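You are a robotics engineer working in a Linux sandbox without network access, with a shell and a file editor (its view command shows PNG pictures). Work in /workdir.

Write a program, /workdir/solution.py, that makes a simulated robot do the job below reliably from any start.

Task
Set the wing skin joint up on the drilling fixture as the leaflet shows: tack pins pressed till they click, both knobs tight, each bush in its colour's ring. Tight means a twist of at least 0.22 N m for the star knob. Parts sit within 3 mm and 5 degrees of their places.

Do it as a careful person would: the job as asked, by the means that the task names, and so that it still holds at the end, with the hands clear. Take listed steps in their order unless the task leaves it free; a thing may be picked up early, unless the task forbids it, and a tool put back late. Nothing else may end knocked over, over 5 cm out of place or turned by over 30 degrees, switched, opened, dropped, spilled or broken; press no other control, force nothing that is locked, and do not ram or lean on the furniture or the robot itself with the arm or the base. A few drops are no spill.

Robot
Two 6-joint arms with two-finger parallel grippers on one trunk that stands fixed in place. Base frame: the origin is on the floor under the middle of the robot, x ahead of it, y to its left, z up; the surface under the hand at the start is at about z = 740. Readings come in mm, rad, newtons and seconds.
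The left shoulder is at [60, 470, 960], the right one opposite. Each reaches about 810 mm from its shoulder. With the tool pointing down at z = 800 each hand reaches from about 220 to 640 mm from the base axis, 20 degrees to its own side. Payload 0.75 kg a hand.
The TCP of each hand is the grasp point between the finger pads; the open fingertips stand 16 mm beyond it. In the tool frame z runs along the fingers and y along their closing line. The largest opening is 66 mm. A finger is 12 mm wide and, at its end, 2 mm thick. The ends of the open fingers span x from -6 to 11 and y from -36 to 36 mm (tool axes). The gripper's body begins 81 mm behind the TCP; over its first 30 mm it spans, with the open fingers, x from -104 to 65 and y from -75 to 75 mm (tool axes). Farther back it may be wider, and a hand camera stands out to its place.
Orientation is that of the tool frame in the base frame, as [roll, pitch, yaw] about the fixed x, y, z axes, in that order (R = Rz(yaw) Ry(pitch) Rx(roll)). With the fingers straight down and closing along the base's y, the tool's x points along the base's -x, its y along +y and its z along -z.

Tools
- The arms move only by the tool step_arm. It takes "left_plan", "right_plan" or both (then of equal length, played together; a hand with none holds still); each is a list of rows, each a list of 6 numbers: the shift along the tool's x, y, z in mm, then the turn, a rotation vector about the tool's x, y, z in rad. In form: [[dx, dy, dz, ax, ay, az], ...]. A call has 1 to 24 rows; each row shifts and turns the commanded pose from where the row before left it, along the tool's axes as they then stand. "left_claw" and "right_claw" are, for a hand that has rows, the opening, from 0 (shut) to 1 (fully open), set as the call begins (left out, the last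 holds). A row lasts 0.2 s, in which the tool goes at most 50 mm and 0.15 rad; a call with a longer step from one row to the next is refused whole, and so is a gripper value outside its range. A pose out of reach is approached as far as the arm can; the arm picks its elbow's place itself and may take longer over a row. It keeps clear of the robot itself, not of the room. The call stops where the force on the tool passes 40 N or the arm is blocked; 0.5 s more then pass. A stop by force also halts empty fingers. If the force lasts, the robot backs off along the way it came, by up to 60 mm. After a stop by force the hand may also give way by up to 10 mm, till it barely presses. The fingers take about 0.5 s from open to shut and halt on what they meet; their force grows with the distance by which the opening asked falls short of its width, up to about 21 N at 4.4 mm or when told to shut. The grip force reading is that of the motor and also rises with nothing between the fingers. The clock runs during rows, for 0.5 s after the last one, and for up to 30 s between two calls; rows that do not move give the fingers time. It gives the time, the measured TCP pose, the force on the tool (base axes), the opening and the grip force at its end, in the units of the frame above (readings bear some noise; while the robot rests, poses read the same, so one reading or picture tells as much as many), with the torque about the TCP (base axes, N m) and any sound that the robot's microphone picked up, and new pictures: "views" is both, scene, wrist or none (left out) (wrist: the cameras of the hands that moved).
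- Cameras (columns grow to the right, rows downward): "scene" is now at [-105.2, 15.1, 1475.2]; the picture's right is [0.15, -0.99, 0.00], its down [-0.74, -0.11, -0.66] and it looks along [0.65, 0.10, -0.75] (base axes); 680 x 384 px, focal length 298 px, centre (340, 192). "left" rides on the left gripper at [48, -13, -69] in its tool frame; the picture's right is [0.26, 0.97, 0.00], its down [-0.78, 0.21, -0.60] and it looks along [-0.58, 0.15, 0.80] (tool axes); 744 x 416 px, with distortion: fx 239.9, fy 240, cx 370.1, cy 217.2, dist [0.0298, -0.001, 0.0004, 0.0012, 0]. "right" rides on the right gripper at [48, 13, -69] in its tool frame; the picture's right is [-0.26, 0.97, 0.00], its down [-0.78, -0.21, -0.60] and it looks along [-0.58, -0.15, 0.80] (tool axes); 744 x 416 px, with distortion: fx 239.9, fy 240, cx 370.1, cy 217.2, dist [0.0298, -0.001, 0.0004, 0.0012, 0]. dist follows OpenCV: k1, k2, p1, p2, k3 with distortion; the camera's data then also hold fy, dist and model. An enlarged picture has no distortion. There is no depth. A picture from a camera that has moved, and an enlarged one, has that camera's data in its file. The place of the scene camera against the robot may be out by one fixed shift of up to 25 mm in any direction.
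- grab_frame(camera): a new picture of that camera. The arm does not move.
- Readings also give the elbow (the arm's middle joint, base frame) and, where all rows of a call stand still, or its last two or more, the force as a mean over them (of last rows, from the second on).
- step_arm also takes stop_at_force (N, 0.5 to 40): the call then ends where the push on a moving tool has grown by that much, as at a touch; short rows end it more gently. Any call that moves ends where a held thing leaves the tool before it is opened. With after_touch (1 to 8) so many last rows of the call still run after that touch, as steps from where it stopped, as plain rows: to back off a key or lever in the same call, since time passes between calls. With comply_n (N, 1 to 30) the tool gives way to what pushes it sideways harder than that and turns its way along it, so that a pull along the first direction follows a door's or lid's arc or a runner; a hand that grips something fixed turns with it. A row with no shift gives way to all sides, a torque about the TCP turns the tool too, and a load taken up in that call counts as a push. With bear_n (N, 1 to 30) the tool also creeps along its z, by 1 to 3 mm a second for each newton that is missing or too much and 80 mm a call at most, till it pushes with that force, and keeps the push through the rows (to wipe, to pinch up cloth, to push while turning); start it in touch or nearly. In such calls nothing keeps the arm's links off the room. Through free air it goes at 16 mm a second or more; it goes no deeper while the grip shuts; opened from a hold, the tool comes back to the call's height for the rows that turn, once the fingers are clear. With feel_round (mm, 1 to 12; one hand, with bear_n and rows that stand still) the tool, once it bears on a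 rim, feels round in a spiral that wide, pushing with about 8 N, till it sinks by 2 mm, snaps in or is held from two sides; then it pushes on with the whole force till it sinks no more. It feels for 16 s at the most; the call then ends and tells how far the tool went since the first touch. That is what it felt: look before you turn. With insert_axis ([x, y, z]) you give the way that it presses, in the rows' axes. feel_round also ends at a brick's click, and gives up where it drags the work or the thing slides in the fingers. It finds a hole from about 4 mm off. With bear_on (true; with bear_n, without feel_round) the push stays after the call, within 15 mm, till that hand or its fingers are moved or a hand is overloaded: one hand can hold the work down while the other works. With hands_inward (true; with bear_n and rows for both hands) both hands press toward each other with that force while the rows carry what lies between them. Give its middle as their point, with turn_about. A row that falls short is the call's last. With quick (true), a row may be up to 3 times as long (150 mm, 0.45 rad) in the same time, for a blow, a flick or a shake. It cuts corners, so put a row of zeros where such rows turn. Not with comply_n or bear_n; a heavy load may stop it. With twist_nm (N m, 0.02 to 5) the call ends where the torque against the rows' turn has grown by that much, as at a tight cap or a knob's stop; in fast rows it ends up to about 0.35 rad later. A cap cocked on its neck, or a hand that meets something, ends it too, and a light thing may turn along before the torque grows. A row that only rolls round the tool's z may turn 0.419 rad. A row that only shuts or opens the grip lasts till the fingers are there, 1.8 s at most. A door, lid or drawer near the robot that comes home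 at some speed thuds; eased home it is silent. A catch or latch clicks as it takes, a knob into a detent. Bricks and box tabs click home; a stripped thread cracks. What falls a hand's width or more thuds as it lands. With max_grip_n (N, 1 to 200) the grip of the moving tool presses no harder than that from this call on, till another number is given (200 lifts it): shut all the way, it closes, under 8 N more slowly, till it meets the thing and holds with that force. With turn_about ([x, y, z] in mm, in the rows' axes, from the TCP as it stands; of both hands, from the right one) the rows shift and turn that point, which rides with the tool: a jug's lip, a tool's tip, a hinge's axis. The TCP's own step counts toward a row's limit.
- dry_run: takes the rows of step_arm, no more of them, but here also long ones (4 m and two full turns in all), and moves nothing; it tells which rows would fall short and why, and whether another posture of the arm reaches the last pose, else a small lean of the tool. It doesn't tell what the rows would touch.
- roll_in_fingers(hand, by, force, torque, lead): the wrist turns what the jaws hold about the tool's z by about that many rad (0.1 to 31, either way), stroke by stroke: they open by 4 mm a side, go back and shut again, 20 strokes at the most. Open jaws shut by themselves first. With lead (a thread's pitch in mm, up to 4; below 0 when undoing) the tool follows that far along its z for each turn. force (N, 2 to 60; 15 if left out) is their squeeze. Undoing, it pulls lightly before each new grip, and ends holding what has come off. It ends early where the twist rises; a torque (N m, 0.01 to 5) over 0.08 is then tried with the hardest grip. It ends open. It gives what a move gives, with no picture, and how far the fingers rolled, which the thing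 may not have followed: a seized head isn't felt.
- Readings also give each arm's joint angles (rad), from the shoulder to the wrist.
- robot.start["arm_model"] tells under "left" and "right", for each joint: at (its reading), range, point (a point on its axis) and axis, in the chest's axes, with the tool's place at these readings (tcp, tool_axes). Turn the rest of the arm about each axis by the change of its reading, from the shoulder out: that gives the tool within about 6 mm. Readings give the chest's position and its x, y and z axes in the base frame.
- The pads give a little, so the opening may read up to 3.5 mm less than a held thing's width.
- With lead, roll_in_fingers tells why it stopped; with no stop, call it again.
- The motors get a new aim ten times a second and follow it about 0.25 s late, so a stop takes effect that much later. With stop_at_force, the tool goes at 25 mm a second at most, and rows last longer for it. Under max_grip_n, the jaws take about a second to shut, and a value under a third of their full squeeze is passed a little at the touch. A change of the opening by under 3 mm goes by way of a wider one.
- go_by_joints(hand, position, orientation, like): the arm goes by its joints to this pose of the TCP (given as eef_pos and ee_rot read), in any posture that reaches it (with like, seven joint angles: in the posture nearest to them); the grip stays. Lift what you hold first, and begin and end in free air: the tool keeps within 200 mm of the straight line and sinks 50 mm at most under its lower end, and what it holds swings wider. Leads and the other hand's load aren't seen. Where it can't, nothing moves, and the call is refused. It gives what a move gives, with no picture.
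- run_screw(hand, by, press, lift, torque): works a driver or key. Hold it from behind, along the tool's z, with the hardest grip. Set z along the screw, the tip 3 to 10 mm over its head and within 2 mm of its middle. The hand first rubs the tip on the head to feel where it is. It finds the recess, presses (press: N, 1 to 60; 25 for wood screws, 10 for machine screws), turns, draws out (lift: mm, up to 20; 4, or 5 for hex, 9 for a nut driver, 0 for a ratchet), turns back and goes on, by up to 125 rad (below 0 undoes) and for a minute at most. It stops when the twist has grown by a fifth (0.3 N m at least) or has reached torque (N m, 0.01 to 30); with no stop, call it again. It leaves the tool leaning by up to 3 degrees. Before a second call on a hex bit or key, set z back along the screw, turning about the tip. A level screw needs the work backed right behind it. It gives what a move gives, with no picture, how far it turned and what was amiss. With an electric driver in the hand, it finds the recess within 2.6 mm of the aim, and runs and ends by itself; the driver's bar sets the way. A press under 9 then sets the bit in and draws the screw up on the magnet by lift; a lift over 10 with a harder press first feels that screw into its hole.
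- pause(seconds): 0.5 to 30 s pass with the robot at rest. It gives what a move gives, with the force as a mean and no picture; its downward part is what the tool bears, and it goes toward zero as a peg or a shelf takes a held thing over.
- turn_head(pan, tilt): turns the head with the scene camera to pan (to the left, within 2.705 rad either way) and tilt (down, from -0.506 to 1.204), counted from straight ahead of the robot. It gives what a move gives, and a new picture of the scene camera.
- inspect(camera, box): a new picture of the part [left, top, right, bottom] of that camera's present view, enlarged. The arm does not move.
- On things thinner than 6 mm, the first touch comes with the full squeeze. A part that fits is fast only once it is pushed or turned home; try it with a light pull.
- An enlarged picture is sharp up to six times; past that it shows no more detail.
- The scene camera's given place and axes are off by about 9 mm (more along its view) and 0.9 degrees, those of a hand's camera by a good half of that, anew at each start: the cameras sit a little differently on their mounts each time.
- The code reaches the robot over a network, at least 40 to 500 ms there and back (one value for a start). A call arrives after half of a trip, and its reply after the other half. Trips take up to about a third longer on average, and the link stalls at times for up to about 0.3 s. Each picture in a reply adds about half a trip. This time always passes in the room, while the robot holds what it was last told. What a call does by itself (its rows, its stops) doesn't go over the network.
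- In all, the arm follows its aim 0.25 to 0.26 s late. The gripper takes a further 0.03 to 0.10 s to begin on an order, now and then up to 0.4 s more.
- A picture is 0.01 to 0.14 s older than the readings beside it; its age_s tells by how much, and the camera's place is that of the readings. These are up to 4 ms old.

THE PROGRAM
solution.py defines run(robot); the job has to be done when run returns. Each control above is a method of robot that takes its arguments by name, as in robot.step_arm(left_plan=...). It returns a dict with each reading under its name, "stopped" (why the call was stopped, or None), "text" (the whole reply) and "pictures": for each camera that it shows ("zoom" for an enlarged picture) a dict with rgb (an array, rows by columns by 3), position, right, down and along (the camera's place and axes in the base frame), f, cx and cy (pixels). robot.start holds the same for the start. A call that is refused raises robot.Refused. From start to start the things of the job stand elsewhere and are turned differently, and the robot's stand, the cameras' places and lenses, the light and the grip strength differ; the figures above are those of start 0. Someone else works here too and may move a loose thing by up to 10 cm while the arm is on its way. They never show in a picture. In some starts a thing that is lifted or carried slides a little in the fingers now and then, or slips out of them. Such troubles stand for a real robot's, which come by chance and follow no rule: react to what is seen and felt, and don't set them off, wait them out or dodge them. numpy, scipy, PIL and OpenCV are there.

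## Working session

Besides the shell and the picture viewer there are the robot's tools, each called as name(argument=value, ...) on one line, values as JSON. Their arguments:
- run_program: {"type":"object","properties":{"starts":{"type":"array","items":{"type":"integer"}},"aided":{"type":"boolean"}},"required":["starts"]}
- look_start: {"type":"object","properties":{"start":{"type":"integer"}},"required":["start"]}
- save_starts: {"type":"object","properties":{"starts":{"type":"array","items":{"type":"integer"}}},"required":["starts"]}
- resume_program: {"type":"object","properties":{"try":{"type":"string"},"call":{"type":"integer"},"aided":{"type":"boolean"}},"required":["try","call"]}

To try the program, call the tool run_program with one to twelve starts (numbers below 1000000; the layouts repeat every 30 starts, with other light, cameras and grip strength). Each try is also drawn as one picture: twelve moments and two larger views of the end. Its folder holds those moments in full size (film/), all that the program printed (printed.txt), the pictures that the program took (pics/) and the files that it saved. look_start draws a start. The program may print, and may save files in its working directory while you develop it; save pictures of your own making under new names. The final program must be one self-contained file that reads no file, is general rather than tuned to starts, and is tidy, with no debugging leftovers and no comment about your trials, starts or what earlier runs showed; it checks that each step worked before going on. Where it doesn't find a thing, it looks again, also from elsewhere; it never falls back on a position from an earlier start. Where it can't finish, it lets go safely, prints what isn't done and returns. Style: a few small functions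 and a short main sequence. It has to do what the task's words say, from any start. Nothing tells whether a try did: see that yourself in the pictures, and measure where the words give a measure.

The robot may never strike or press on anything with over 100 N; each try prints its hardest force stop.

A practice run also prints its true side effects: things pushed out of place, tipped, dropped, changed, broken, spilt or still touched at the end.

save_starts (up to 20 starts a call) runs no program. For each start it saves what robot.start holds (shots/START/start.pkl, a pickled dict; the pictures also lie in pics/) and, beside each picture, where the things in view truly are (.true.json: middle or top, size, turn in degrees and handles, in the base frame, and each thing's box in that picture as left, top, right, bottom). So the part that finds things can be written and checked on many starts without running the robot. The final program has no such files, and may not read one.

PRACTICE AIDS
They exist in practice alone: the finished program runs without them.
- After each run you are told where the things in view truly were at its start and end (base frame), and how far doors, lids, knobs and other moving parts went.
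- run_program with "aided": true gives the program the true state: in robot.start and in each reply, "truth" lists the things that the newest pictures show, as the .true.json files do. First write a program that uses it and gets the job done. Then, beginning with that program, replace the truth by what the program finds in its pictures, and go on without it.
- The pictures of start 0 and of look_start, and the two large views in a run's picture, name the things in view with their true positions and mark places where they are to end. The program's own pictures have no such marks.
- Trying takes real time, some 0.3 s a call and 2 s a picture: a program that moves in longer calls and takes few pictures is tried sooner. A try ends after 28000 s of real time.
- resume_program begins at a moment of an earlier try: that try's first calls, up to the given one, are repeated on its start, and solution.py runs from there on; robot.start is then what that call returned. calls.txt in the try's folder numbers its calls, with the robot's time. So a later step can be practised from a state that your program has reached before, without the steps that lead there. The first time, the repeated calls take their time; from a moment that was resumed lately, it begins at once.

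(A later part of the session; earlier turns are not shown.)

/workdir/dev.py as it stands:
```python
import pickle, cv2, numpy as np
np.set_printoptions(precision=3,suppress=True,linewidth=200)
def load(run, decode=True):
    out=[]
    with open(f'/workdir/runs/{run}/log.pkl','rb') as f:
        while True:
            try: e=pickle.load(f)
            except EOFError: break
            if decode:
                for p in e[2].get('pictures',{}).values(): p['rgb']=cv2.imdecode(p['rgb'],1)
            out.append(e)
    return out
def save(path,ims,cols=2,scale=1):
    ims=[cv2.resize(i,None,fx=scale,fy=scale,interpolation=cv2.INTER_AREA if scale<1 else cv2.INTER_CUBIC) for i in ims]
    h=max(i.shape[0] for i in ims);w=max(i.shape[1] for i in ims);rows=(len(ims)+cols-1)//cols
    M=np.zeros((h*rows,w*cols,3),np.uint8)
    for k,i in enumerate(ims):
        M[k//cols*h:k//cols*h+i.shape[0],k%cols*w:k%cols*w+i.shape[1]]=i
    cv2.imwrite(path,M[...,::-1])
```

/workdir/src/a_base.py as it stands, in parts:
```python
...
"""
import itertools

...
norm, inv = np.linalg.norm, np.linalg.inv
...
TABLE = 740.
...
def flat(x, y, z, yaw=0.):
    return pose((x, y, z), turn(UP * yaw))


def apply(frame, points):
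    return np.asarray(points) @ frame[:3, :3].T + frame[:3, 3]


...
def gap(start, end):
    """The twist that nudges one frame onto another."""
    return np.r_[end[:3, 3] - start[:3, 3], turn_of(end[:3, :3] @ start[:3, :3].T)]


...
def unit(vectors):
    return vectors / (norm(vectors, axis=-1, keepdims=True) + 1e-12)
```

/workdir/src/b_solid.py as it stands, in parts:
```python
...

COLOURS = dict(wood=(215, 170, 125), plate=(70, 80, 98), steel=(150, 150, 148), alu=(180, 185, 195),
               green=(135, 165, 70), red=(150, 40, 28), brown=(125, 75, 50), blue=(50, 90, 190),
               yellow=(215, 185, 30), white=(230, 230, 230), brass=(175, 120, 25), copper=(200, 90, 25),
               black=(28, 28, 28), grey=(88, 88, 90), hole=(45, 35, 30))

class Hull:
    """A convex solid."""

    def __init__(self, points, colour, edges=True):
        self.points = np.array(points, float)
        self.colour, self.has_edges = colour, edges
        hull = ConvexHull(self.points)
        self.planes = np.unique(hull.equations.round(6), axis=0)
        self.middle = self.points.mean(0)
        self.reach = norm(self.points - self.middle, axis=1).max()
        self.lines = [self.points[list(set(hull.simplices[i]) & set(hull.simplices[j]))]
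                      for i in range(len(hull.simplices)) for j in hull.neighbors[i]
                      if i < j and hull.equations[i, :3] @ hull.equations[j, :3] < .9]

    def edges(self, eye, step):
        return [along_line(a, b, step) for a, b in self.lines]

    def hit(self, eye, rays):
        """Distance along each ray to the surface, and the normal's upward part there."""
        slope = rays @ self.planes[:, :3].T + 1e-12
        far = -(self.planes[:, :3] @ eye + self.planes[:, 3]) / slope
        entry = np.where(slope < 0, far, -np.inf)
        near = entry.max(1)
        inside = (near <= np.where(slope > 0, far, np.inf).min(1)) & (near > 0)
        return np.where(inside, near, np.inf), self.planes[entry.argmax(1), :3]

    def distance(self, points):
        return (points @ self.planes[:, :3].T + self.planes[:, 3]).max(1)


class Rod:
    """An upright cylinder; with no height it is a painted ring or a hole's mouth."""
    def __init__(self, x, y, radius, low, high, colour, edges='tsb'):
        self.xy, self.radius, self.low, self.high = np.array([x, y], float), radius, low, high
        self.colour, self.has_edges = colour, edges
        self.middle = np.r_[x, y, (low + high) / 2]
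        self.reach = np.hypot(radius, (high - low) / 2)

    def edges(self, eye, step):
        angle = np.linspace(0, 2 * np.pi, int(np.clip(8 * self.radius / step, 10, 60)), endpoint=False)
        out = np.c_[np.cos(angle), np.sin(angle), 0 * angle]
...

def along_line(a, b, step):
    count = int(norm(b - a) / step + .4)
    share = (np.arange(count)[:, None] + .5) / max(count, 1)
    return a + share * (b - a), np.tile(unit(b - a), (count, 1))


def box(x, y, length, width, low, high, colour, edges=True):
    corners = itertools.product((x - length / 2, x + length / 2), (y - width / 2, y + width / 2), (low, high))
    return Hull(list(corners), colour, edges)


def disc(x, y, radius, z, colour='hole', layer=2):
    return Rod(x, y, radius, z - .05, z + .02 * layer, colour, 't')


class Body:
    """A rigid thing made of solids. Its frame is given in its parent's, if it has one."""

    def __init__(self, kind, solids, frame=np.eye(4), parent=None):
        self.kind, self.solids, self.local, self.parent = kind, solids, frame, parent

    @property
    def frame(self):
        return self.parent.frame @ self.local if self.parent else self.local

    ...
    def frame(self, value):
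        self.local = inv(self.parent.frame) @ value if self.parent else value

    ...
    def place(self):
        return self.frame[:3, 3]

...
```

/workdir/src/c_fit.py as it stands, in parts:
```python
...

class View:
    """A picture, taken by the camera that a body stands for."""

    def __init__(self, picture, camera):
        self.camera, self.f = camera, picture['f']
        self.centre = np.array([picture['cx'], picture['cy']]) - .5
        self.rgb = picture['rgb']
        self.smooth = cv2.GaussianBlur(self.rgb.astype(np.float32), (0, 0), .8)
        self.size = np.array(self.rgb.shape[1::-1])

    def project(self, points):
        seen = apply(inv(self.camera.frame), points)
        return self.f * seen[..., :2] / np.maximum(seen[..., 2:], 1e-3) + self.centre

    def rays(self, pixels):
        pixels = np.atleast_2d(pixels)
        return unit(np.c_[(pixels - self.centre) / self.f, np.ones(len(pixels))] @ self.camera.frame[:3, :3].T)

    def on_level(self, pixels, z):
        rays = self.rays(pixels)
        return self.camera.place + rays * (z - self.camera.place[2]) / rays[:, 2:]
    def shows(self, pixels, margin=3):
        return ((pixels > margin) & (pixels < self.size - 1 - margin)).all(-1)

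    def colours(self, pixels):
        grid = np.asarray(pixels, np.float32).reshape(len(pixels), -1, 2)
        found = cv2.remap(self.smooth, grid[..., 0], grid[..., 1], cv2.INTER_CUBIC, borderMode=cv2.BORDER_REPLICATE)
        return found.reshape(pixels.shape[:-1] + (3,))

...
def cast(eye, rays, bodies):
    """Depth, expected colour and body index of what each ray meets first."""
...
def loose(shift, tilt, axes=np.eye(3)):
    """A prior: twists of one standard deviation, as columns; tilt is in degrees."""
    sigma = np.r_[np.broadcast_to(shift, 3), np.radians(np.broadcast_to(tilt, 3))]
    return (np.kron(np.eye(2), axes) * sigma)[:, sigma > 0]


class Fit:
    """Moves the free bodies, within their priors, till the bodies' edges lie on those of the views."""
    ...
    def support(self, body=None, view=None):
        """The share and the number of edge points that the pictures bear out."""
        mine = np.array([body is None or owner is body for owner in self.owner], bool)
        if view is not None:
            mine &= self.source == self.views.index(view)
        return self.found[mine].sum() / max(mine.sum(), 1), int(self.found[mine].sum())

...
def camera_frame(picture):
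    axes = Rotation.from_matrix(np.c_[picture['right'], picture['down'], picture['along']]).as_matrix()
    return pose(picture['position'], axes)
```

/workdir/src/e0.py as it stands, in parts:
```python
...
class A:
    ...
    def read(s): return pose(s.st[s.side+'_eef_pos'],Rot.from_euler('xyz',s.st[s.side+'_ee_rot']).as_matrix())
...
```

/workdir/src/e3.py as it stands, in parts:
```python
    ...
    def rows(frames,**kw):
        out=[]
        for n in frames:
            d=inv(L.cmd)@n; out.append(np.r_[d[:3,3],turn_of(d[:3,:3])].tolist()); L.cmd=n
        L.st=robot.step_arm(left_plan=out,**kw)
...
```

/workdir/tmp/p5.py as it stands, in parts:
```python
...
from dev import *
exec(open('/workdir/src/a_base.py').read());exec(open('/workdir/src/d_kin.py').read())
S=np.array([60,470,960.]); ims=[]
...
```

View /workdir/tmp/a.png

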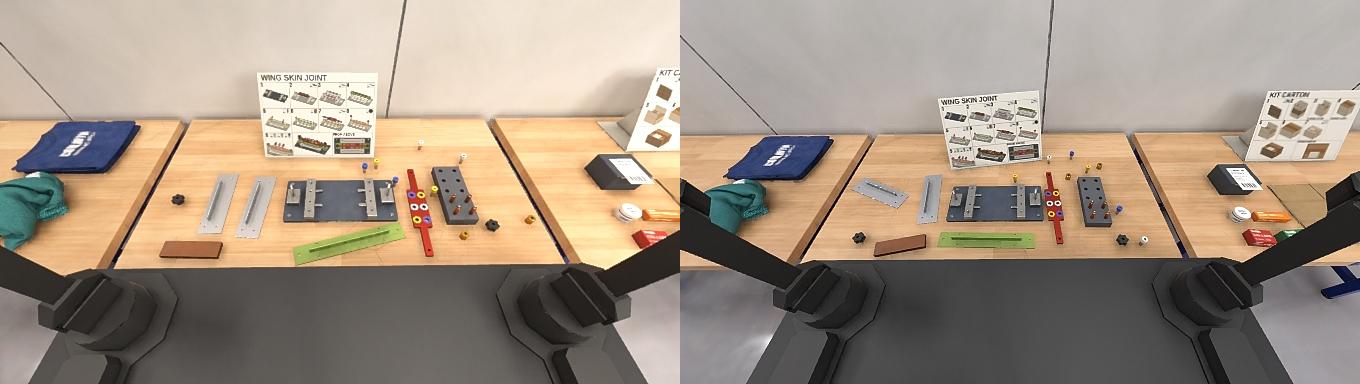

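```bash
cd /workdir; export OMP_NUM_THREADS=1 OPENBLAS_NUM_THREADS=1; python - <<'E'
import re
s=open('src/b_solid.py').read()
a=s.index('COLOURS = dict'); b=s.index('class Hull')
s=s[:a]+'''COLOURS = dict(wood=(215, 170, 125), plate=(76, 83, 96), steel=(144, 141, 137), alu=(168, 166, 168),
               green=(144, 167, 86), red=(157, 46, 33), brown=(145, 94, 66), blue=(71, 100, 192),
               yellow=(250, 212, 59), white=(255, 253, 250), brass=(165, 120, 36), copper=(165, 75, 28),
               black=(40, 40, 42), grey=(100, 102, 106), hole=(50, 35, 28), paper=(215, 212, 198))


'''+s[b:]
s=s.replace("""        self.reach = np.hypot(radius, (high - low) / 2)
""","""        self.reach = np.hypot(radius, (high - low) / 2)
        self.points = np.array([(x + radius * np.cos(a), y + radius * np.sin(a), z)
                                for a in np.arange(16) * np.pi / 8 for z in (low, high)])
""")
s=s.replace("""
    def distance(self, points):
        return (points @ self.planes[:, :3].T + self.planes[:, 3]).max(1)
""","")
a=s.index("\n    def distance(self, points):\n        side"); b=s.index("\n\ndef along_line")
s=s[:a]+s[b:]
s=s.replace("""    def __init__(self, kind, solids, frame=np.eye(4), parent=None):
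        self.kind, self.solids, self.local, self.parent = kind, solids, frame, parent
""","""    def __init__(self, kind, frame=np.eye(4), parent=None):
        self.kind, self.solids, self.local, self.parent = kind, MODELS.get(kind, []), frame, parent
""")
open('src/b_solid.py','w').write(s)
E
mkdir -p old; git -C /workdir status >/dev/null 2>&1; cat > src/b_parts.py <<'E'
SIDES = (-1, 1)
CORNERS = list(itertools.product(SIDES, SIDES))
RINGS = [(-50, 16, 'yellow'), (50, -16, 'yellow'), (50, 16, 'blue'), (-50, -16, 'blue'),
         (0, 16, 'white'), (0, -16, 'white')]
BUSHES = ('blue', 'yellow', 'white')
BLOCK_HOLES = list(itertools.product((-92, -46, 0, 46, 92), (-25, 25)))


def fixture_model():
    solids = [Hull([(x * (185 - a), y * (85 - b), z) for x, y in CORNERS for a, b in ((0, 10), (10, 0), (3, 3))
                    for z in (0, 12)], 'plate')]
    for x in SIDES:
        solids += [box(100 * x, 0, 30, 160, 12, 28, 'steel'), box(155 * x, 0, 40, 58, 12, 32, 'steel'),
                   Rod(155 * x, 0, 4, 32, 86, 'steel', 's')]
    for x, y in CORNERS:
        solids += [disc(100 * x, 21 * y, 3.2, 28), Rod(100 * x, 58 * y, 3, 28, 36, 'steel', 's'),
                   box(72.5 * x, 30 * y, 25, 8, 12, 22, 'steel'), Rod(166 * x, 66 * y, 5.3, 12, 16, 'steel', '')]
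    return solids


def knob_model():
    lobe = ((0, 0), (-np.pi / 6, 14.2), (-.22, 18.2), (0, 20), (.22, 18.2), (np.pi / 6, 14.2))
    return [Rod(0, 0, 10, 0, 11, 'steel', 's'), disc(0, 0, 4, 26)] + [
        Hull([(r * np.cos(a + k * np.pi / 3), r * np.sin(a + k * np.pi / 3), z) for a, r in lobe for z in (11, 26)],
             'black') for k in range(6)]


def finger_model(side):
    tip = itertools.product((-2.2, 7.9), (0, 1.37 * side), (16,))
    middle = itertools.product((-18.45, 16.85), (4.4 * side, 22.2 * side), (-30,))
    root = [(x, y * side, z) for x, z in ((-18, -29), (18.5, -29), (26, -41), (-24, -55), (28, -50), (-22, -85), (19, -85))
            for y in (2.5, 27)]
    return [Hull([*tip, *middle], 'black'), Hull(root, 'black', False)]


MODELS = {
    'fixture': fixture_model(),
    'board': [box(0, 0, 169, 50, 0, 16, 'brown')],
    'skin': [box(0, 0, 250, 75, 0, 4, 'alu'), box(0, 12, 160, 5, 4, 24, 'alu')]
            + [disc(100 * x, y, 3.3, 4) for x in SIDES for y in (20, -17)],
    'stringer': [box(0, 0, 344, 58, 0, 4, 'green'), box(0, 0, 250, 4, 4, 24, 'green')]
                + [disc(100 * x, 21 * y, 3.3, 4) for x, y in CORNERS] + [disc(155 * x, 0, 4.5, 4) for x in SIDES],
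    'jig': [box(0, 0, 150, 58, 0, 12, 'red'), box(0, 0, 344, 22, 0, 12, 'red')] + [disc(155 * x, 0, 4.4, 12) for x in SIDES]
           + [disc(x, y, 12.4, 12, colour, 1) for x, y, colour in RINGS] + [disc(x, y, 6.8, 12) for x, y, _ in RINGS],
    'block': [box(0, 0, 228, 92, 0, 32, 'grey')] + [disc(x, y, 7.1, 32) for x, y in BLOCK_HOLES],
    'pin': [Rod(0, 0, 6.4, 14, 51, 'copper'), Rod(0, 0, 3.1, 51, 60, 'steel', 's'), Rod(0, 0, 2.9, 0, 14, 'steel', 's')],
    'spacer': [Rod(0, 0, 11, 0, 24, 'brass'), disc(0, 0, 4.4, 24)],
    'knob': knob_model(),
    'leaflet': [Hull([(x, y + z * .27, z) for x in (-210, 210) for y in (0, 4) for z in (0, 290)], 'paper')],
    'palm': [box(0, 0, 50, 150, -115, -81, 'black', False), box(45, 0, 40, 56, -111, -60, 'black', False),
             box(-62, 0, 84, 50, -150, -81, 'black', False), box(0, 0, 64, 64, -230, -110, 'black', False)],
    'link': [box(0, 0, 76, 76, -30, 330, 'black', False)],
    **{('finger', side): finger_model(side) for side in SIDES},
    **{colour: [Rod(0, 0, 10, 29, 42, colour), Rod(0, 0, 6, 0, 29, 'steel', 's'), disc(0, 0, 3.3, 42)] for colour in BUSHES},
}


E
cat > src/f_survey.py <<'E'
# ---------------------------------------------------------------- finding things

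MAP_CORNER, MAP_SIZE = np.array([100., -820.]), np.array([900, 1640])
TURNS = dict(fixture=2, block=2, board=2, stringer=2, jig=2, skin=1, leaflet=1, knob=6)
WANTED = dict(fixture=1, jig=1, stringer=1, board=1, skin=2, block=1, leaflet=1,
              pin=4, knob=2, spacer=2, blue=2, yellow=2, white=2)


def paint(image, points, value):
    """Fills the outline of some points, given as columns and rows."""
    cv2.fillConvexPoly(image, cv2.convexHull(np.rint(np.clip(points, -3e3, 3e3) * 8).astype(np.int32)), value, shift=3)


def tone(rgb):
    """Colour coordinates in which brightness counts less than hue."""
    level = np.log(np.asarray(rgb, np.float32) + 25)
    return level - .6 * level.mean(-1, keepdims=True)


def balanced(view, scene):
    """The view's colours as they would be in the light that COLOURS are given for."""
    pixels = np.stack(np.meshgrid(*(np.linspace(2, size - 3, 28) for size in view.size)), -1).reshape(-1, 2)
    rays = view.rays(pixels)
    depth, _, owner = cast(view.camera.place, rays, scene)
    seen = view.colours(pixels)
    wood = (owner < 0) & (depth < 1e3 + 500) & (norm(tone(unit(seen) * 300) - tone(COLOURS['wood']), axis=1) < .16)
    if wood.sum() < 20:
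        return view.smooth * 1.1
    return view.smooth * (COLOURS['wood'] / np.median(seen[wood], axis=0)).astype(np.float32)


def evidence(view, body, scene):
    """The share of the body's visible pixels that look more like it than like what is behind it."""
    corners = view.project(apply(body.frame, np.concatenate([solid.points for solid in body.solids])))
    low, high = np.maximum(corners.min(0), 0), np.minimum(corners.max(0), view.size - 1)
    if (high - low < 2).any():
        return 0., 0
    pixels = np.stack(np.meshgrid(*np.linspace(low, high, 30).T), -1).reshape(-1, 2)
    others = [other for other in scene if other is not body]
    _, with_it, owner = cast(view.camera.place, view.rays(pixels), [body] + others)
    pixels, with_it = pixels[owner == 0], with_it[owner == 0]
    without = cast(view.camera.place, view.rays(pixels), others)[1]
    telling = norm(tone(with_it) - tone(without), axis=1) > .15
    seen = tone(view.light(scene)[tuple(np.rint(pixels[:, ::-1]).astype(int).T)])
    like, unlike = norm(seen - tone(with_it), axis=1), norm(seen - tone(without), axis=1)
    return ((like < unlike) & (like < .4))[telling].sum() / max(telling.sum(), 1), telling.sum()


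def colour_map(views, scene, colour, z, cell):
    """From above: where a colour shows at some height that no known thing accounts for."""
    xs, ys = (corner + np.arange(0, size, cell) for corner, size in zip(MAP_CORNER, MAP_SIZE))
    points = np.stack(np.broadcast_arrays(xs[None], ys[:, None], z), -1)
    found = np.zeros(points.shape[:2], np.float32)
    for view in views:
        mask = (view.classes(scene) == list(COLOURS).index(colour)).astype(np.float32)
        for body in scene:
            for solid in body.solids:
                if solid.colour in (colour, 'paper', 'black'):
                    corners = apply(body.frame, solid.points)
                    if ((corners - view.camera.place) @ view.camera.frame[:3, 2] > 5).all():
                        paint(mask, view.project(corners), 0)
        pixels = view.project(points).astype(np.float32)
        found = np.maximum(found, cv2.remap(mask, pixels[..., 0], pixels[..., 1], cv2.INTER_LINEAR))
    return found


def stencil(kind, frame, colour, cell):
    """A filter that answers to the kind's patches of one colour, with none of it around them."""
    reach = int(max(norm(apply(frame, solid.points)[:, :2], axis=1).max() for solid in MODELS[kind]) / cell) + 5
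    inside, whole = np.zeros((2, 2 * reach + 1, 2 * reach + 1), np.float32)
    for solid in sorted(MODELS[kind], key=lambda solid: apply(frame, solid.points)[:, 2].max()):
        corners = apply(frame, solid.points)[:, :2] / cell + reach
        paint(inside, corners, float(solid.colour == colour))
        paint(whole, corners, 1)
    around = cv2.dilate(whole, np.ones((9, 9))) - cv2.dilate(whole, np.ones((3, 3)))
    return inside / inside.sum() - .6 * around / around.sum()


def guesses(kind, views, scene, region, count):
    """The frames on the bench where a thing of this kind is most likely to stand."""
    main = max(MODELS[kind], key=lambda solid: solid.reach * (solid.colour != 'steel'))
    cell = 4 if main.reach > 50 else 2
    seen = colour_map(views, scene, main.colour, TABLE + main.points[:, 2].max() * (kind != 'leaflet'), cell)
    yaws = np.arange(0, 2 * np.pi / TURNS[kind], .1 if cell > 2 else .26) if kind in TURNS else [0.]
    scores = np.array([cv2.filter2D(seen, -1, stencil(kind, flat(0, 0, 0, yaw), main.colour, cell),
                                    borderType=cv2.BORDER_CONSTANT) for yaw in yaws])
    best, frames = scores.max(0), []
    places = MAP_CORNER + cell * np.stack(np.indices(best.shape)[::-1], -1)
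    best[((places < region[0]) | (places > region[1])).any(-1)] = 0
    while len(frames) < count and best.max() > .15:
        at = np.unravel_index(best.argmax(), best.shape)
        frames.append(flat(*places[at], TABLE, yaws[scores[:, at[0], at[1]].argmax()]))
        best[norm(places - places[at], axis=-1) < max(14, main.reach / 4)] = 0
    return frames


def on_bench(body, shift, tilt):
    """The prior of a thing that stands level."""
    return loose((shift, shift, 0), (0, 0, tilt * (body.kind in TURNS)))


def likeness(body, views, scene, prior, more=()):
    """Fits a body to the views; tells from 0 to 1 how well they show it there."""
    views = [view for view in views if view.shows(view.project(body.place), -60)]
    if not views:
        return 0.
    fit = Fit(views, [body], scene + [body] * (body not in scene), {body: prior, **dict(more)})
    share, count = np.transpose([evidence(view, body, scene) for view in views])
    return fit.support()[0] * (share @ count) / (count.sum() + 10)


E
cat > tmp/sv.py <<'E'
import sys,time,json,glob; sys.path.insert(0,'/workdir')
from dev import *
for f in ('a_base','b_solid','b_parts','c_fit','f_survey'): exec(open(f'/workdir/src/{f}.py').read())
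def loadpic(f):
    p=json.load(open(f[:-4]+'.json')); p['rgb']=cv2.imread(f)[...,::-1].copy(); return p
def draw(fit,k=0,s=1):
    e=fit.edges[k]; im=cv2.resize(e.view.rgb,None,fx=s,fy=s,interpolation=cv2.INTER_CUBIC)
    for p,ok in zip(e.pixels,fit.found[fit.source==k]):
        cv2.circle(im,tuple(np.rint(((p+.5)*s-.5)*8).astype(int)),8,(0,255,0) if ok else (255,0,255),-1,cv2.LINE_AA,3)
    return im
E
cat > tmp/leaf.py <<'E'
exec(open('/workdir/tmp/sv.py').read())
from scipy.optimize import least_squares
SF=pickle.load(open('/workdir/tmp/scenefits.pkl','rb'))
for s,px in ((2,[(264.5,156.5),(379,158.5),(378,73.5),(257,72)]),(8,[(950.5-680,166),(1041.5-680,158),(1040-680,91),(938.5-680,98)])):
    v=View(loadpic(f'/workdir/runs/004_start{s}/pics/004_scene.png'),Body('c',SF[s][1]))
    def res(p):
        w,h,l=p[3:]; return (v.project(apply(flat(p[0],p[1],740,p[2]),[(-w,0,0),(w,0,0),(w,l,h),(-w,l,h)]))-px).ravel()
    r=least_squares(res,[700,0,-1.57,210,290,80]); print(r.x,r.fun)
E
python tmp/leaf.py
```

```text
[660.145  62.286  -1.576 221.142 242.013 189.227] [-0.98   1.149 -1.837 -1.143  1.711 -0.774  0.917  0.762]
[690.683  99.163  -1.449 213.095 256.66  139.771] [ 0.121  0.02   0.127 -0.046 -0.105  0.202 -0.117 -0.174]
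```

```bash
cd /workdir; export OMP_NUM_THREADS=1 OPENBLAS_NUM_THREADS=1; python - <<'E'
s=open('src/b_parts.py').read()
s=s.replace("[(x, y + z * .27, z) for x in (-210, 210) for y in (0, 4) for z in (0, 290)]","[(x, y + z * .52, z) for x in (-213, 213) for y in (0, 4) for z in (0, 260)]")
open('src/b_parts.py','w').write(s)
s=open('src/f_survey.py').read()
a=s.index('def tone'); b=s.index('def evidence')
s=s[:a]+s[b:]
s=s.replace("seen = tone(view.light(scene)[tuple(np.rint(pixels[:, ::-1]).astype(int).T)])","seen = tone(view.gain * view.colours(pixels)) if len(pixels) else with_it")
s=s.replace("view.classes(scene)","view.classes")
s+='''def search_bench(kind, views, scene, region):
    """The likeliest thing of a kind that is not yet in the scene, and how like it the views are."""
    frames = guesses(kind, views, scene, region, 5 if kind not in TURNS or kind == 'knob' else 2)
    if kind in ('skin', 'leaflet'):
        frames += [frame @ flat(0, 0, 0, np.pi) for frame in frames]
    if kind == 'pin':
        frames = [block.frame @ flat(x, y, 14) for block in scene if block.kind == 'block' for x, y in BLOCK_HOLES]
    best = 0., None
    for frame in frames:
        body = Body(kind, frame)
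        if all(norm(other.place - body.place) > 15 for other in scene if other.kind == kind):
            shift = 1 if kind == 'pin' else 12 if kind == 'leaflet' else 4
            score = likeness(body, views, scene, on_bench(body, shift, 10 if kind == 'knob' else 2.5))
            best = max(best, (score, body), key=lambda found: found[0])
    return best


'''
open('src/f_survey.py','w').write(s)
s=open('src/c_fit.py').read()
s=s.replace('''class View:''','''def tone(rgb):
    """Colour coordinates in which brightness counts less than hue."""
    level = np.log(np.maximum(np.asarray(rgb, np.float32), 0) + 25)
    return level - .6 * level.mean(-1, keepdims=True)


class View:''')
s=s.replace('''        self.size = np.array(self.rgb.shape[1::-1])
''','''        self.size = np.array(self.rgb.shape[1::-1])
        some = self.smooth[::8, ::8].reshape(-1, 3)
        wood = some[(norm(unit(some) - unit(np.array(COLOURS['wood'])), axis=1) < .06) & (some[:, 0] > 90)]
        self.gain = COLOURS['wood'] / np.median(wood, axis=0) if len(wood) > 150 else np.full(3, 1.15)

    @functools.cached_property
    def classes(self):
        """The nearest of the COLOURS for each pixel; beyond their number, the same in shade."""
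        known = np.array(list(COLOURS.values()))
        known = tone(np.r_[known, .6 * known])
        return (tone(self.smooth * self.gain) @ known.T - (known ** 2).sum(1) / 2).argmax(-1)
''')
open('src/c_fit.py','w').write(s)
s=open('src/a_base.py').read()
s=s.replace("import itertools","import functools\nimport itertools")
open('src/a_base.py','w').write(s)
E
cat > tmp/sv1.py <<'E'
exec(open('/workdir/tmp/sv.py').read())
SF=pickle.load(open('/workdir/tmp/scenefits.pkl','rb'))
for s in map(int,sys.argv[1:]):
    t0=time.time(); P=[loadpic(f) for f in SF[s][0]]; cam=Body('cam',camera_frame(P[0])); V=[View(p,cam) for p in P]; scene=[]; out=[]
    region=np.array([[230,-400],[800,400]])
    for kind,n in WANTED.items():
        for i in range(n):
            sc,b=search_bench(kind,V,scene,region); out.append(f'{kind[:3]} {sc:.2f}')
            if b: scene.append(b)
            if kind in('fixture','block'):
                Fit(V,scene,scene,{cam:loose((0,0,12),(.8,.8,0)),**{b:on_bench(b,10,1) for b in scene}},2 if kind=='fixture' else 0)
                region=np.array([[220,scene[0].place[1]-630],[860,scene[0].place[1]+630]])
        if kind in WANTED and n>1 and kind!='pin': out.append(f'({search_bench(kind,V,scene,region)[0]:.2f})')
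    print(s,round(time.time()-t0),' '.join(out))
    e=gap(SF[s][1],cam.frame); print('   cam',e[:3].round(1),np.degrees(e[3:]).round(2))
    T=json.load(open(f'/workdir/shots/{s}/pics/000_scene.true.json'))['things']; D=SF[s][1]@inv(cam.frame)
    print('   ',[round(min(norm(apply(D,b.place)[:2]-t['centre'][:2]) for b in scene),1).item() for t in T])
    pickle.dump([(b.kind,D@b.frame) for b in scene],open(f'/workdir/tmp/layout{s}.pkl','wb'))
f=Fit(V,scene,scene,{cam:loose(.1,.01)},0); save('/workdir/tmp/a.png',[draw(f,k) for k in range(3)])
E
(python tmp/sv1.py 0 1 2 3 4 > tmp/o1.txt 2>&1 &) ; python tmp/sv1.py 5 6 7 8 9 10; cat tmp/o1.txt
```

```text
5 20 fix 0.71 jig 0.85 str 0.98 boa 0.97 ski 0.95 ski 0.93 (0.00) blo 0.89 lea 0.65 pin 0.62 pin 0.57 pin 0.56 pin 0.50 kno 0.33 kno 0.24 (0.14) spa 0.81 spa 0.77 (0.20) blu 0.83 blu 0.67 (0.00) yel 0.81 yel 0.80 (0.00) whi 0.79 whi 0.66 (0.00)
   cam [-1.   2.8  0.2] [ 0.26 -0.08 -0.84]
    [1.0, 0.8, 1.4, 0.2, 0.3, 1.3, 0.6, 0.9, 0.7, 0.9, 1.0, 1.2, 0.7, 0.3, 0.4, 0.2]
6 18 fix 0.55 jig 0.85 str 0.98 boa 0.96 ski 0.97 ski 0.97 (0.00) blo 0.87 lea 0.56 pin 0.64 pin 0.62 pin 0.59 pin 0.54 kno 0.28 kno 0.32 (0.25) spa 0.81 spa 0.64 (0.18) blu 0.76 blu 0.74 (0.00) yel 0.72 yel 0.65 (0.00) whi 0.85 whi 0.69 (0.00)
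   cam [ 1.3 -8.1  0.9] [ 0.11 -0.08  0.8 ]
    [0.9, 0.8, 0.8, 0.5, 0.9, 0.6, 0.3, 0.6, 0.9, 0.7, 0.9, 0.6, 0.8, 1.1, 1.2, 0.8]
7 19 fix 0.62 jig 0.86 str 0.97 boa 0.99 ski 0.97 ski 0.94 (0.00) blo 0.89 lea 0.39 pin 0.63 pin 0.61 pin 0.60 pin 0.57 kno 0.52 kno 0.31 (0.25) spa 0.87 spa 0.82 (0.17) blu 0.79 blu 0.68 (0.00) yel 0.77 yel 0.71 (0.00) whi 0.76 whi 0.64 (0.00)
   cam [ 0.7 11.9  1.8] [0.27 0.11 0.95]
    [0.9, 0.8, 1.0, 0.4, 0.4, 1.5, 0.5, 1.8, 0.9, 1.2, 1.4, 0.4, 0.6, 1.0, 0.8, 1.2]
8 21 fix 0.45 jig 0.84 str 0.98 boa 0.98 ski 0.97 ski 0.95 (0.00) blo 0.89 lea 0.41 pin 0.68 pin 0.64 pin 0.56 pin 0.47 kno 0.31 kno 0.14 (0.15) spa 0.79 spa 0.76 (0.21) blu 0.85 blu 0.66 (0.00) yel 0.76 yel 0.72 (0.00) whi 0.88 whi 0.65 (0.00)
   cam [2.9 2.5 2.1] [0.21 0.07 0.27]
    [0.4, 0.9, 1.4, 0.5, 0.8, 0.5, 0.1, 0.5, 0.4, 0.6, 0.5, 1.0, 0.6, 0.7, 0.5, 0.7]
9 17 fix 0.73 jig 0.85 str 0.97 boa 0.99 ski 0.95 ski 0.95 (0.00) blo 0.86 lea 0.39 pin 0.63 pin 0.60 pin 0.50 pin 0.48 kno 0.21 kno 0.14 (0.13) spa 0.79 spa 0.74 (0.19) blu 0.75 blu 0.61 (0.00) yel 0.78 yel 0.64 (0.00) whi 0.83 whi 0.67 (0.00)
   cam [ -7.6 -12.5   1.3] [ 0.22 -0.03  0.5 ]
    [0.9, 0.8, 1.4, 0.6, 0.7, 0.2, 0.4, 0.9, 0.8, 0.3, 0.5, 0.4, 0.6, 0.3, 0.1, 0.3]
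10 19 fix 0.70 jig 0.83 str 0.96 boa 0.96 ski 0.97 ski 0.95 (0.43) blo 0.88 lea 0.39 pin 0.55 pin 0.54 pin 0.52 pin 0.49 kno 0.12 kno 0.15 (0.10) spa 0.81 spa 0.69 (0.52) blu 0.82 blu 0.68 (0.00) yel 0.66 yel 0.55 (0.00) whi 0.76 whi 0.65 (0.00)
   cam [-20.6 -10.3   0.3] [ 0.15 -0.08 -0.  ]
    [0.7, 0.6, 1.0, 0.3, 0.2, 0.6, 0.4, 6.0, 0.3, 0.3, 0.1, 0.4, 0.7, 0.1, 0.1, 0.4]
0 16 fix 0.39 jig 0.87 str 0.98 boa 0.97 ski 0.91 ski 0.66 (0.00) blo 0.86 lea 0.00 pin 0.67 pin 0.65 pin 0.64 pin 0.62 kno 0.20 kno 0.18 (0.15) spa 0.73 spa 0.20 (0.08) blu 0.72 blu 0.69 (0.00) yel 0.82 yel 0.00 (0.00) whi 0.82 whi 0.00 (0.00)
   cam [10.1 -5.8 -1.7] [ 0.19 -0.19 -0.54]
    [0.1, 0.7, 1.1, 0.4, 0.4, 0.9, 1.9, 138.9, 1.6, 0.5, 226.0, 1.5, 231.0, 0.9, 0.3, 1.1]
1 19 fix 0.46 jig 0.83 str 0.97 boa 0.96 ski 0.97 ski 0.93 (0.00) blo 0.90 lea 0.29 pin 0.58 pin 0.58 pin 0.57 pin 0.53 kno 0.29 kno 0.19 (0.64) spa 0.78 spa 0.76 (0.18) blu 0.77 blu 0.66 (0.00) yel 0.66 yel 0.65 (0.00) whi 0.85 whi 0.68 (0.00)
   cam [-5.3  1.1  0.1] [ 0.14 -0.07  0.4 ]
    [0.8, 0.1, 0.2, 0.2, 0.1, 0.7, 0.7, 0.4, 1.0, 0.2, 0.3, 0.5, 0.3, 0.1, 0.1, 0.2]
2 18 fix 0.74 jig 0.84 str 0.97 boa 0.97 ski 0.91 ski 0.91 (0.00) blo 0.86 lea 0.35 pin 0.59 pin 0.58 pin 0.56 pin 0.54 kno 0.19 kno 0.57 (0.15) spa 0.78 spa 0.64 (0.34) blu 0.80 blu 0.62 (0.00) yel 0.74 yel 0.65 (0.00) whi 0.64 whi 0.59 (0.00)
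   cam [-5.6 -0.2  2. ] [0.11 0.1  0.67]
    [0.1, 0.3, 0.5, 0.3, 0.7, 0.7, 0.4, 0.3, 0.4, 0.1, 0.9, 0.3, 0.3, 0.3, 0.1, 0.2]
3 21 fix 0.58 jig 0.85 str 0.95 boa 0.97 ski 0.95 ski 0.94 (0.00) blo 0.90 lea 0.30 pin 0.55 pin 0.54 pin 0.52 pin 0.45 kno 0.27 kno 0.20 (0.23) spa 0.81 spa 0.80 (0.21) blu 0.81 blu 0.78 (0.00) yel 0.66 yel 0.65 (0.00) whi 0.89 whi 0.83 (0.00)
   cam [-8.8 -0.2  0.4] [ 0.21 -0.1   0.02]
    [0.4, 1.0, 1.1, 0.6, 0.3, 0.6, 0.2, 0.3, 0.9, 1.0, 0.2, 0.4, 0.6, 0.1, 0.3, 0.2]
4 20 fix 0.43 jig 0.86 str 0.96 boa 0.97 ski 0.97 ski 0.97 (0.00) blo 0.90 lea 0.52 pin 0.64 pin 0.63 pin 0.58 pin 0.54 kno 0.35 kno 0.09 (0.08) spa 0.82 spa 0.73 (0.24) blu 0.83 blu 0.72 (0.00) yel 0.81 yel 0.66 (0.00) whi 0.82 whi 0.79 (0.00)
   cam [  5.4 -14.8   0.2] [ 0.3  -0.06 -0.01]
    [1.4, 1.1, 1.4, 0.6, 0.6, 0.9, 0.9, 1.7, 0.8, 0.8, 2.2, 1.4, 1.3, 0.9, 0.5, 1.0]
```

```bash
cd /workdir; export OMP_NUM_THREADS=1 OPENBLAS_NUM_THREADS=1; cat > tmp/sv2.py <<'E'
exec(open('/workdir/tmp/sv.py').read())
SF=pickle.load(open('/workdir/tmp/scenefits.pkl','rb')); ims=[]
for s in (1,4,8,10):
    P=[loadpic(f) for f in SF[s][0]]; cam=Body('cam',SF[s][1]); V=[View(p,cam) for p in P]
    scene=[Body(k,f) for k,f in pickle.load(open(f'/workdir/tmp/layout{s}.pkl','rb')) if k!='knob']
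    for fr in guesses('knob',V,scene,np.array([[220,scene[0].place[1]-630],[860,scene[0].place[1]+630]]),4):
        b=Body('knob',fr); v=max(V,key=lambda v:-norm(v.project(b.place)-v.size/2)); f=Fit([v],[b],scene+[b],{b:on_bench(b,4,10)})
        c=v.project(b.place+[0,0,15]).astype(int); im=cv2.copyMakeBorder(draw(f,0,3),150,150,150,150,0)[c[1]*3+60:c[1]*3+240,c[0]*3+60:c[0]*3+240]; ims.append(im)
        print(s,fr[:2,3],round(f.support()[0],2),evidence(v,b,scene),(v.gain*v.colours(v.project(b.place+[8,8,26])[None]))[0].round())
save('/workdir/tmp/a.png',ims,8)
E
python tmp/sv2.py
```

```text
1 [488. 166.] 0.2 (np.float64(0.8459302325581395), np.int64(344)) [47. 49. 51.]
1 [476. 174.] 0.27 (np.float64(0.7076566125290024), np.int64(431)) [135. 132. 125.]
1 [498. 156.] 0.24 (np.float64(0.8666666666666667), np.int64(285)) [38. 44. 47.]
1 [498. 176.] 0.37 (np.float64(0.9099099099099099), np.int64(333)) [138. 136. 128.]
4 [492. 164.] 0.17 (np.float64(0.7703488372093024), np.int64(344)) [39. 41. 47.]
4 [476. 174.] 0.21 (np.float64(0.683371298405467), np.int64(439)) [134. 132. 129.]
4 [472. 188.] 0.18 (np.float64(0.5734072022160664), np.int64(361)) [135. 132. 130.]
4 [458. 194.] 0.17 (np.float64(0.3143939393939394), np.int64(528)) [42. 44. 50.]
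8 [440. 218.] 0.22 (np.float64(0.775811209439528), np.int64(339)) [130. 127. 123.]
8 [428. 226.] 0.14 (np.float64(0.6820512820512821), np.int64(390)) [134. 131. 126.]
8 [428. 210.] 0.19 (np.float64(0.4840085287846482), np.int64(469)) [38. 40. 46.]
8 [442. 204.] 0.24 (np.float64(0.591743119266055), np.int64(436)) [36. 38. 44.]
10 [480. 128.] 0.22 (np.float64(0.5880952380952381), np.int64(420)) [121. 117. 112.]
10 [482. 114.] 0.11 (np.float64(0.6637931034482759), np.int64(348)) [44. 46. 51.]
10 [496. 112.] 0.17 (np.float64(0.7295081967213115), np.int64(366)) [45. 46. 50.]
10 [470. 138.] 0.18 (np.float64(0.5327868852459017), np.int64(366)) [120. 116. 112.]
```

View /workdir/tmp/a.png

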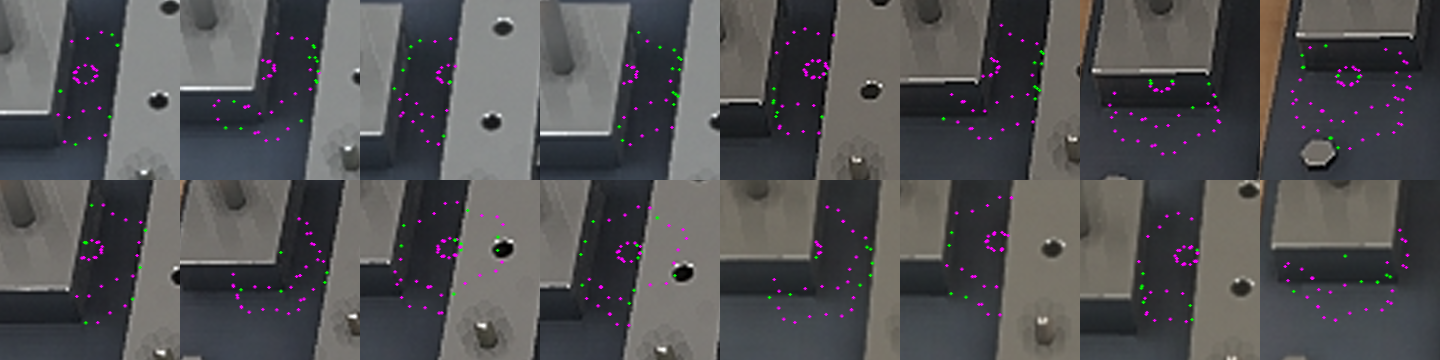

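```bash
cd /workdir; export OMP_NUM_THREADS=1 OPENBLAS_NUM_THREADS=1; python - <<'E'
s=open('src/f_survey.py').read()
s=s.replace("""    best[((places < region[0]) | (places > region[1])).any(-1)] = 0
""","""    best[((places < region[0]) | (places > region[1])).any(-1)] = 0
    for body in scene:
        for solid in body.solids:
            corners = apply(body.frame, solid.points)
            if corners[:, 2].min() < TABLE + 15:
                paint(best, (corners[:, :2] - MAP_CORNER) / cell, 0)
""")
s=s.replace("best, frames = scores.max(0), []","best, frames = np.ascontiguousarray(scores.max(0)), []")
open('src/f_survey.py','w').write(s)
E
sed -i 's/for s in (1,4,8,10)/for s in (1,4,6,10)/' tmp/sv2.py; python tmp/sv2.py
```

```text
1 [ 530. -448.] 0.73 (np.float64(0.875), np.int64(552)) [54. 54. 55.]
1 [ 398. -360.] 0.15 (np.float64(0.20843672456575682), np.int64(403)) [ 96.  97. 100.]
1 [ 380. -360.] 0.16 (np.float64(0.166044776119403), np.int64(536)) [53. 48. 47.]
1 [ 380. -312.] 0.18 (np.float64(0.16967509025270758), np.int64(554)) [53. 49. 48.]
4 [ 408. -364.] 0.18 (np.float64(0.30174081237911027), np.int64(517)) [46. 44. 43.]
4 [ 424. -364.] 0.21 (np.float64(0.35135135135135137), np.int64(296)) [88. 91. 96.]
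4 [ 406. -350.] 0.1 (np.float64(0.2732447817836812), np.int64(527)) [48. 44. 44.]
4 [ 424. -350.] 0.23 (np.float64(0.31338028169014087), np.int64(284)) [ 93.  95. 101.]
6 [ 470. -384.] 0.16 (np.float64(0.5019011406844106), np.int64(526)) [83. 62. 42.]
6 [ 492. -384.] 0.11 (np.float64(0.4182776801405975), np.int64(569)) [129.  98.  70.]
6 [ 524. -384.] 0.15 (np.float64(0.38860103626943004), np.int64(579)) [137. 107.  77.]
6 [ 540. -384.] 0.17 (np.float64(0.38144329896907214), np.int64(582)) [135. 104.  76.]
10 [ 720. -160.] 0.51 (np.float64(0.42424242424242425), np.int64(594)) [49. 50. 53.]
10 [476. 612.] 0.12 (np.float64(0.21293375394321767), np.int64(634)) [33. 33. 46.]
10 [490. 612.] 0.14 (np.float64(0.21293375394321767), np.int64(634)) [31. 31. 44.]
10 [ 740. -166.] 0.39 (np.float64(0.48992248062015503), np.int64(645)) [45. 43. 41.]
```

View /workdir/tmp/a.png

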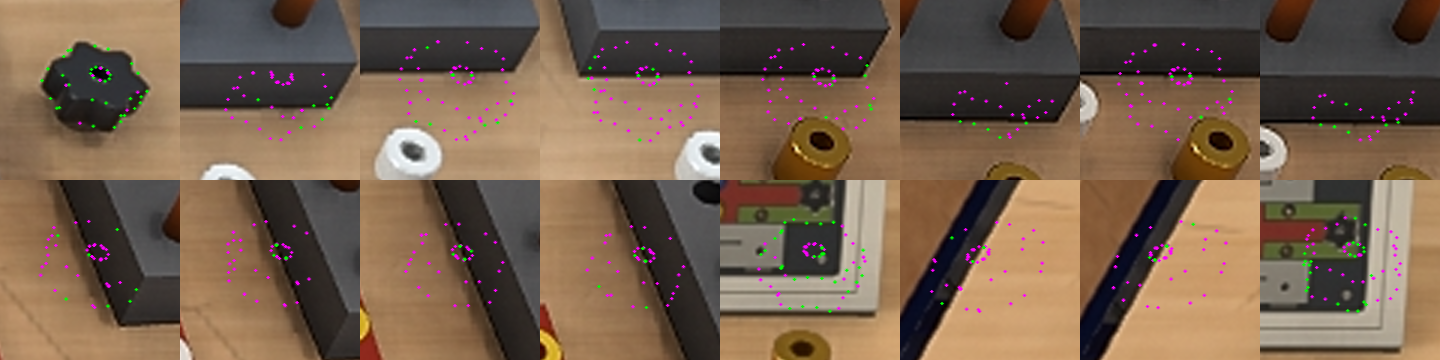

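```bash
cd /workdir; export OMP_NUM_THREADS=1 OPENBLAS_NUM_THREADS=1; python - <<'E'
s=open('src/c_fit.py').read()
a=s.index("    @functools.cached_property"); b=s.index("    def project")
s=s[:a]+'''    @functools.cached_property
    def masks(self):
        """For each of the COLOURS, the pixels that it explains about as well as any other, in light or shade."""
        seen = tone(self.smooth * self.gain)
        off = {name: np.minimum(*(norm(seen - tone(np.multiply(rgb, shade)), axis=2) for shade in (1, .62)))
               for name, rgb in COLOURS.items()}
        least = np.min(list(off.values()), axis=0)
        return {name: distance < np.minimum(least + .07, .4) for name, distance in off.items()}

'''+s[b:]
open('src/c_fit.py','w').write(s)
s=open('src/f_survey.py').read()
s=s.replace("(view.classes == list(COLOURS).index(colour)).astype","view.masks[colour].astype")
open('src/f_survey.py','w').write(s)
s=open('src/b_solid.py').read()
s=s.replace("black=(40, 40, 42)","black=(50, 50, 52)")
open('src/b_solid.py','w').write(s)
s=open('tmp/sv1.py').read()
s=s.replace("f=Fit(V,scene,scene,{cam:loose(.1,.01)},0); save('/workdir/tmp/a.png',[draw(f,k) for k in range(3)])","""    v=View(loadpic(glob.glob(f'/workdir/runs/004_start{s}/pics/004_scene.png')[0]),cam); f=Fit([v],scene,scene,{cam:loose(.01,.001)},0); cv2.imwrite(f'/workdir/tmp/sv{s}.png',draw(f,0,2)[140:560,240:1140,::-1])""")
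open('tmp/sv1.py','w').write(s)
E
(python tmp/sv1.py 1 2 3 4 5 > tmp/o1.txt 2>&1 &) ; python tmp/sv1.py 6 7 8 9 10 | grep fix; sleep 5; grep fix tmp/o1.txt; python -c "
from dev import *
save('tmp/a.png',[cv2.imread(f'tmp/sv{s}.png')[...,::-1] for s in (1,3,8,10)])"
```

```text
6 21 fix 0.54 jig 0.85 str 0.98 boa 0.96 ski 0.97 ski 0.97 (0.33) blo 0.87 lea 0.50 pin 0.64 pin 0.62 pin 0.59 pin 0.54 kno 0.73 kno 0.63 (0.21) spa 0.81 spa 0.64 (0.17) blu 0.76 blu 0.74 (0.00) yel 0.71 yel 0.65 (0.10) whi 0.85 whi 0.69 (0.15)
7 21 fix 0.62 jig 0.86 str 0.97 boa 0.99 ski 0.97 ski 0.94 (0.38) blo 0.89 lea 0.85 pin 0.63 pin 0.61 pin 0.60 pin 0.57 kno 0.70 kno 0.21 (0.12) spa 0.88 spa 0.82 (0.16) blu 0.78 blu 0.68 (0.06) yel 0.77 yel 0.71 (0.17) whi 0.76 whi 0.19 (0.19)
8 21 fix 0.45 jig 0.84 str 0.98 boa 0.98 ski 0.96 ski 0.94 (0.34) blo 0.89 lea 0.34 pin 0.68 pin 0.64 pin 0.56 pin 0.47 kno 0.74 kno 0.25 (0.23) spa 0.79 spa 0.76 (0.20) blu 0.85 blu 0.66 (0.03) yel 0.76 yel 0.72 (0.13) whi 0.88 whi 0.64 (0.41)
9 18 fix 0.73 jig 0.85 str 0.97 boa 0.99 ski 0.95 ski 0.95 (0.27) blo 0.85 lea 0.56 pin 0.63 pin 0.60 pin 0.50 pin 0.48 kno 0.69 kno 0.67 (0.07) spa 0.79 spa 0.74 (0.17) blu 0.75 blu 0.61 (0.00) yel 0.78 yel 0.63 (0.12) whi 0.83 whi 0.16 (0.02)
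10 20 fix 0.70 jig 0.83 str 0.96 boa 0.96 ski 0.97 ski 0.95 (0.36) blo 0.88 lea 0.94 pin 0.55 pin 0.54 pin 0.52 pin 0.49 kno 0.70 kno 0.31 (0.27) spa 0.81 spa 0.69 (0.30) blu 0.82 blu 0.68 (0.00) yel 0.66 yel 0.55 (0.12) whi 0.76 whi 0.23 (0.18)
```

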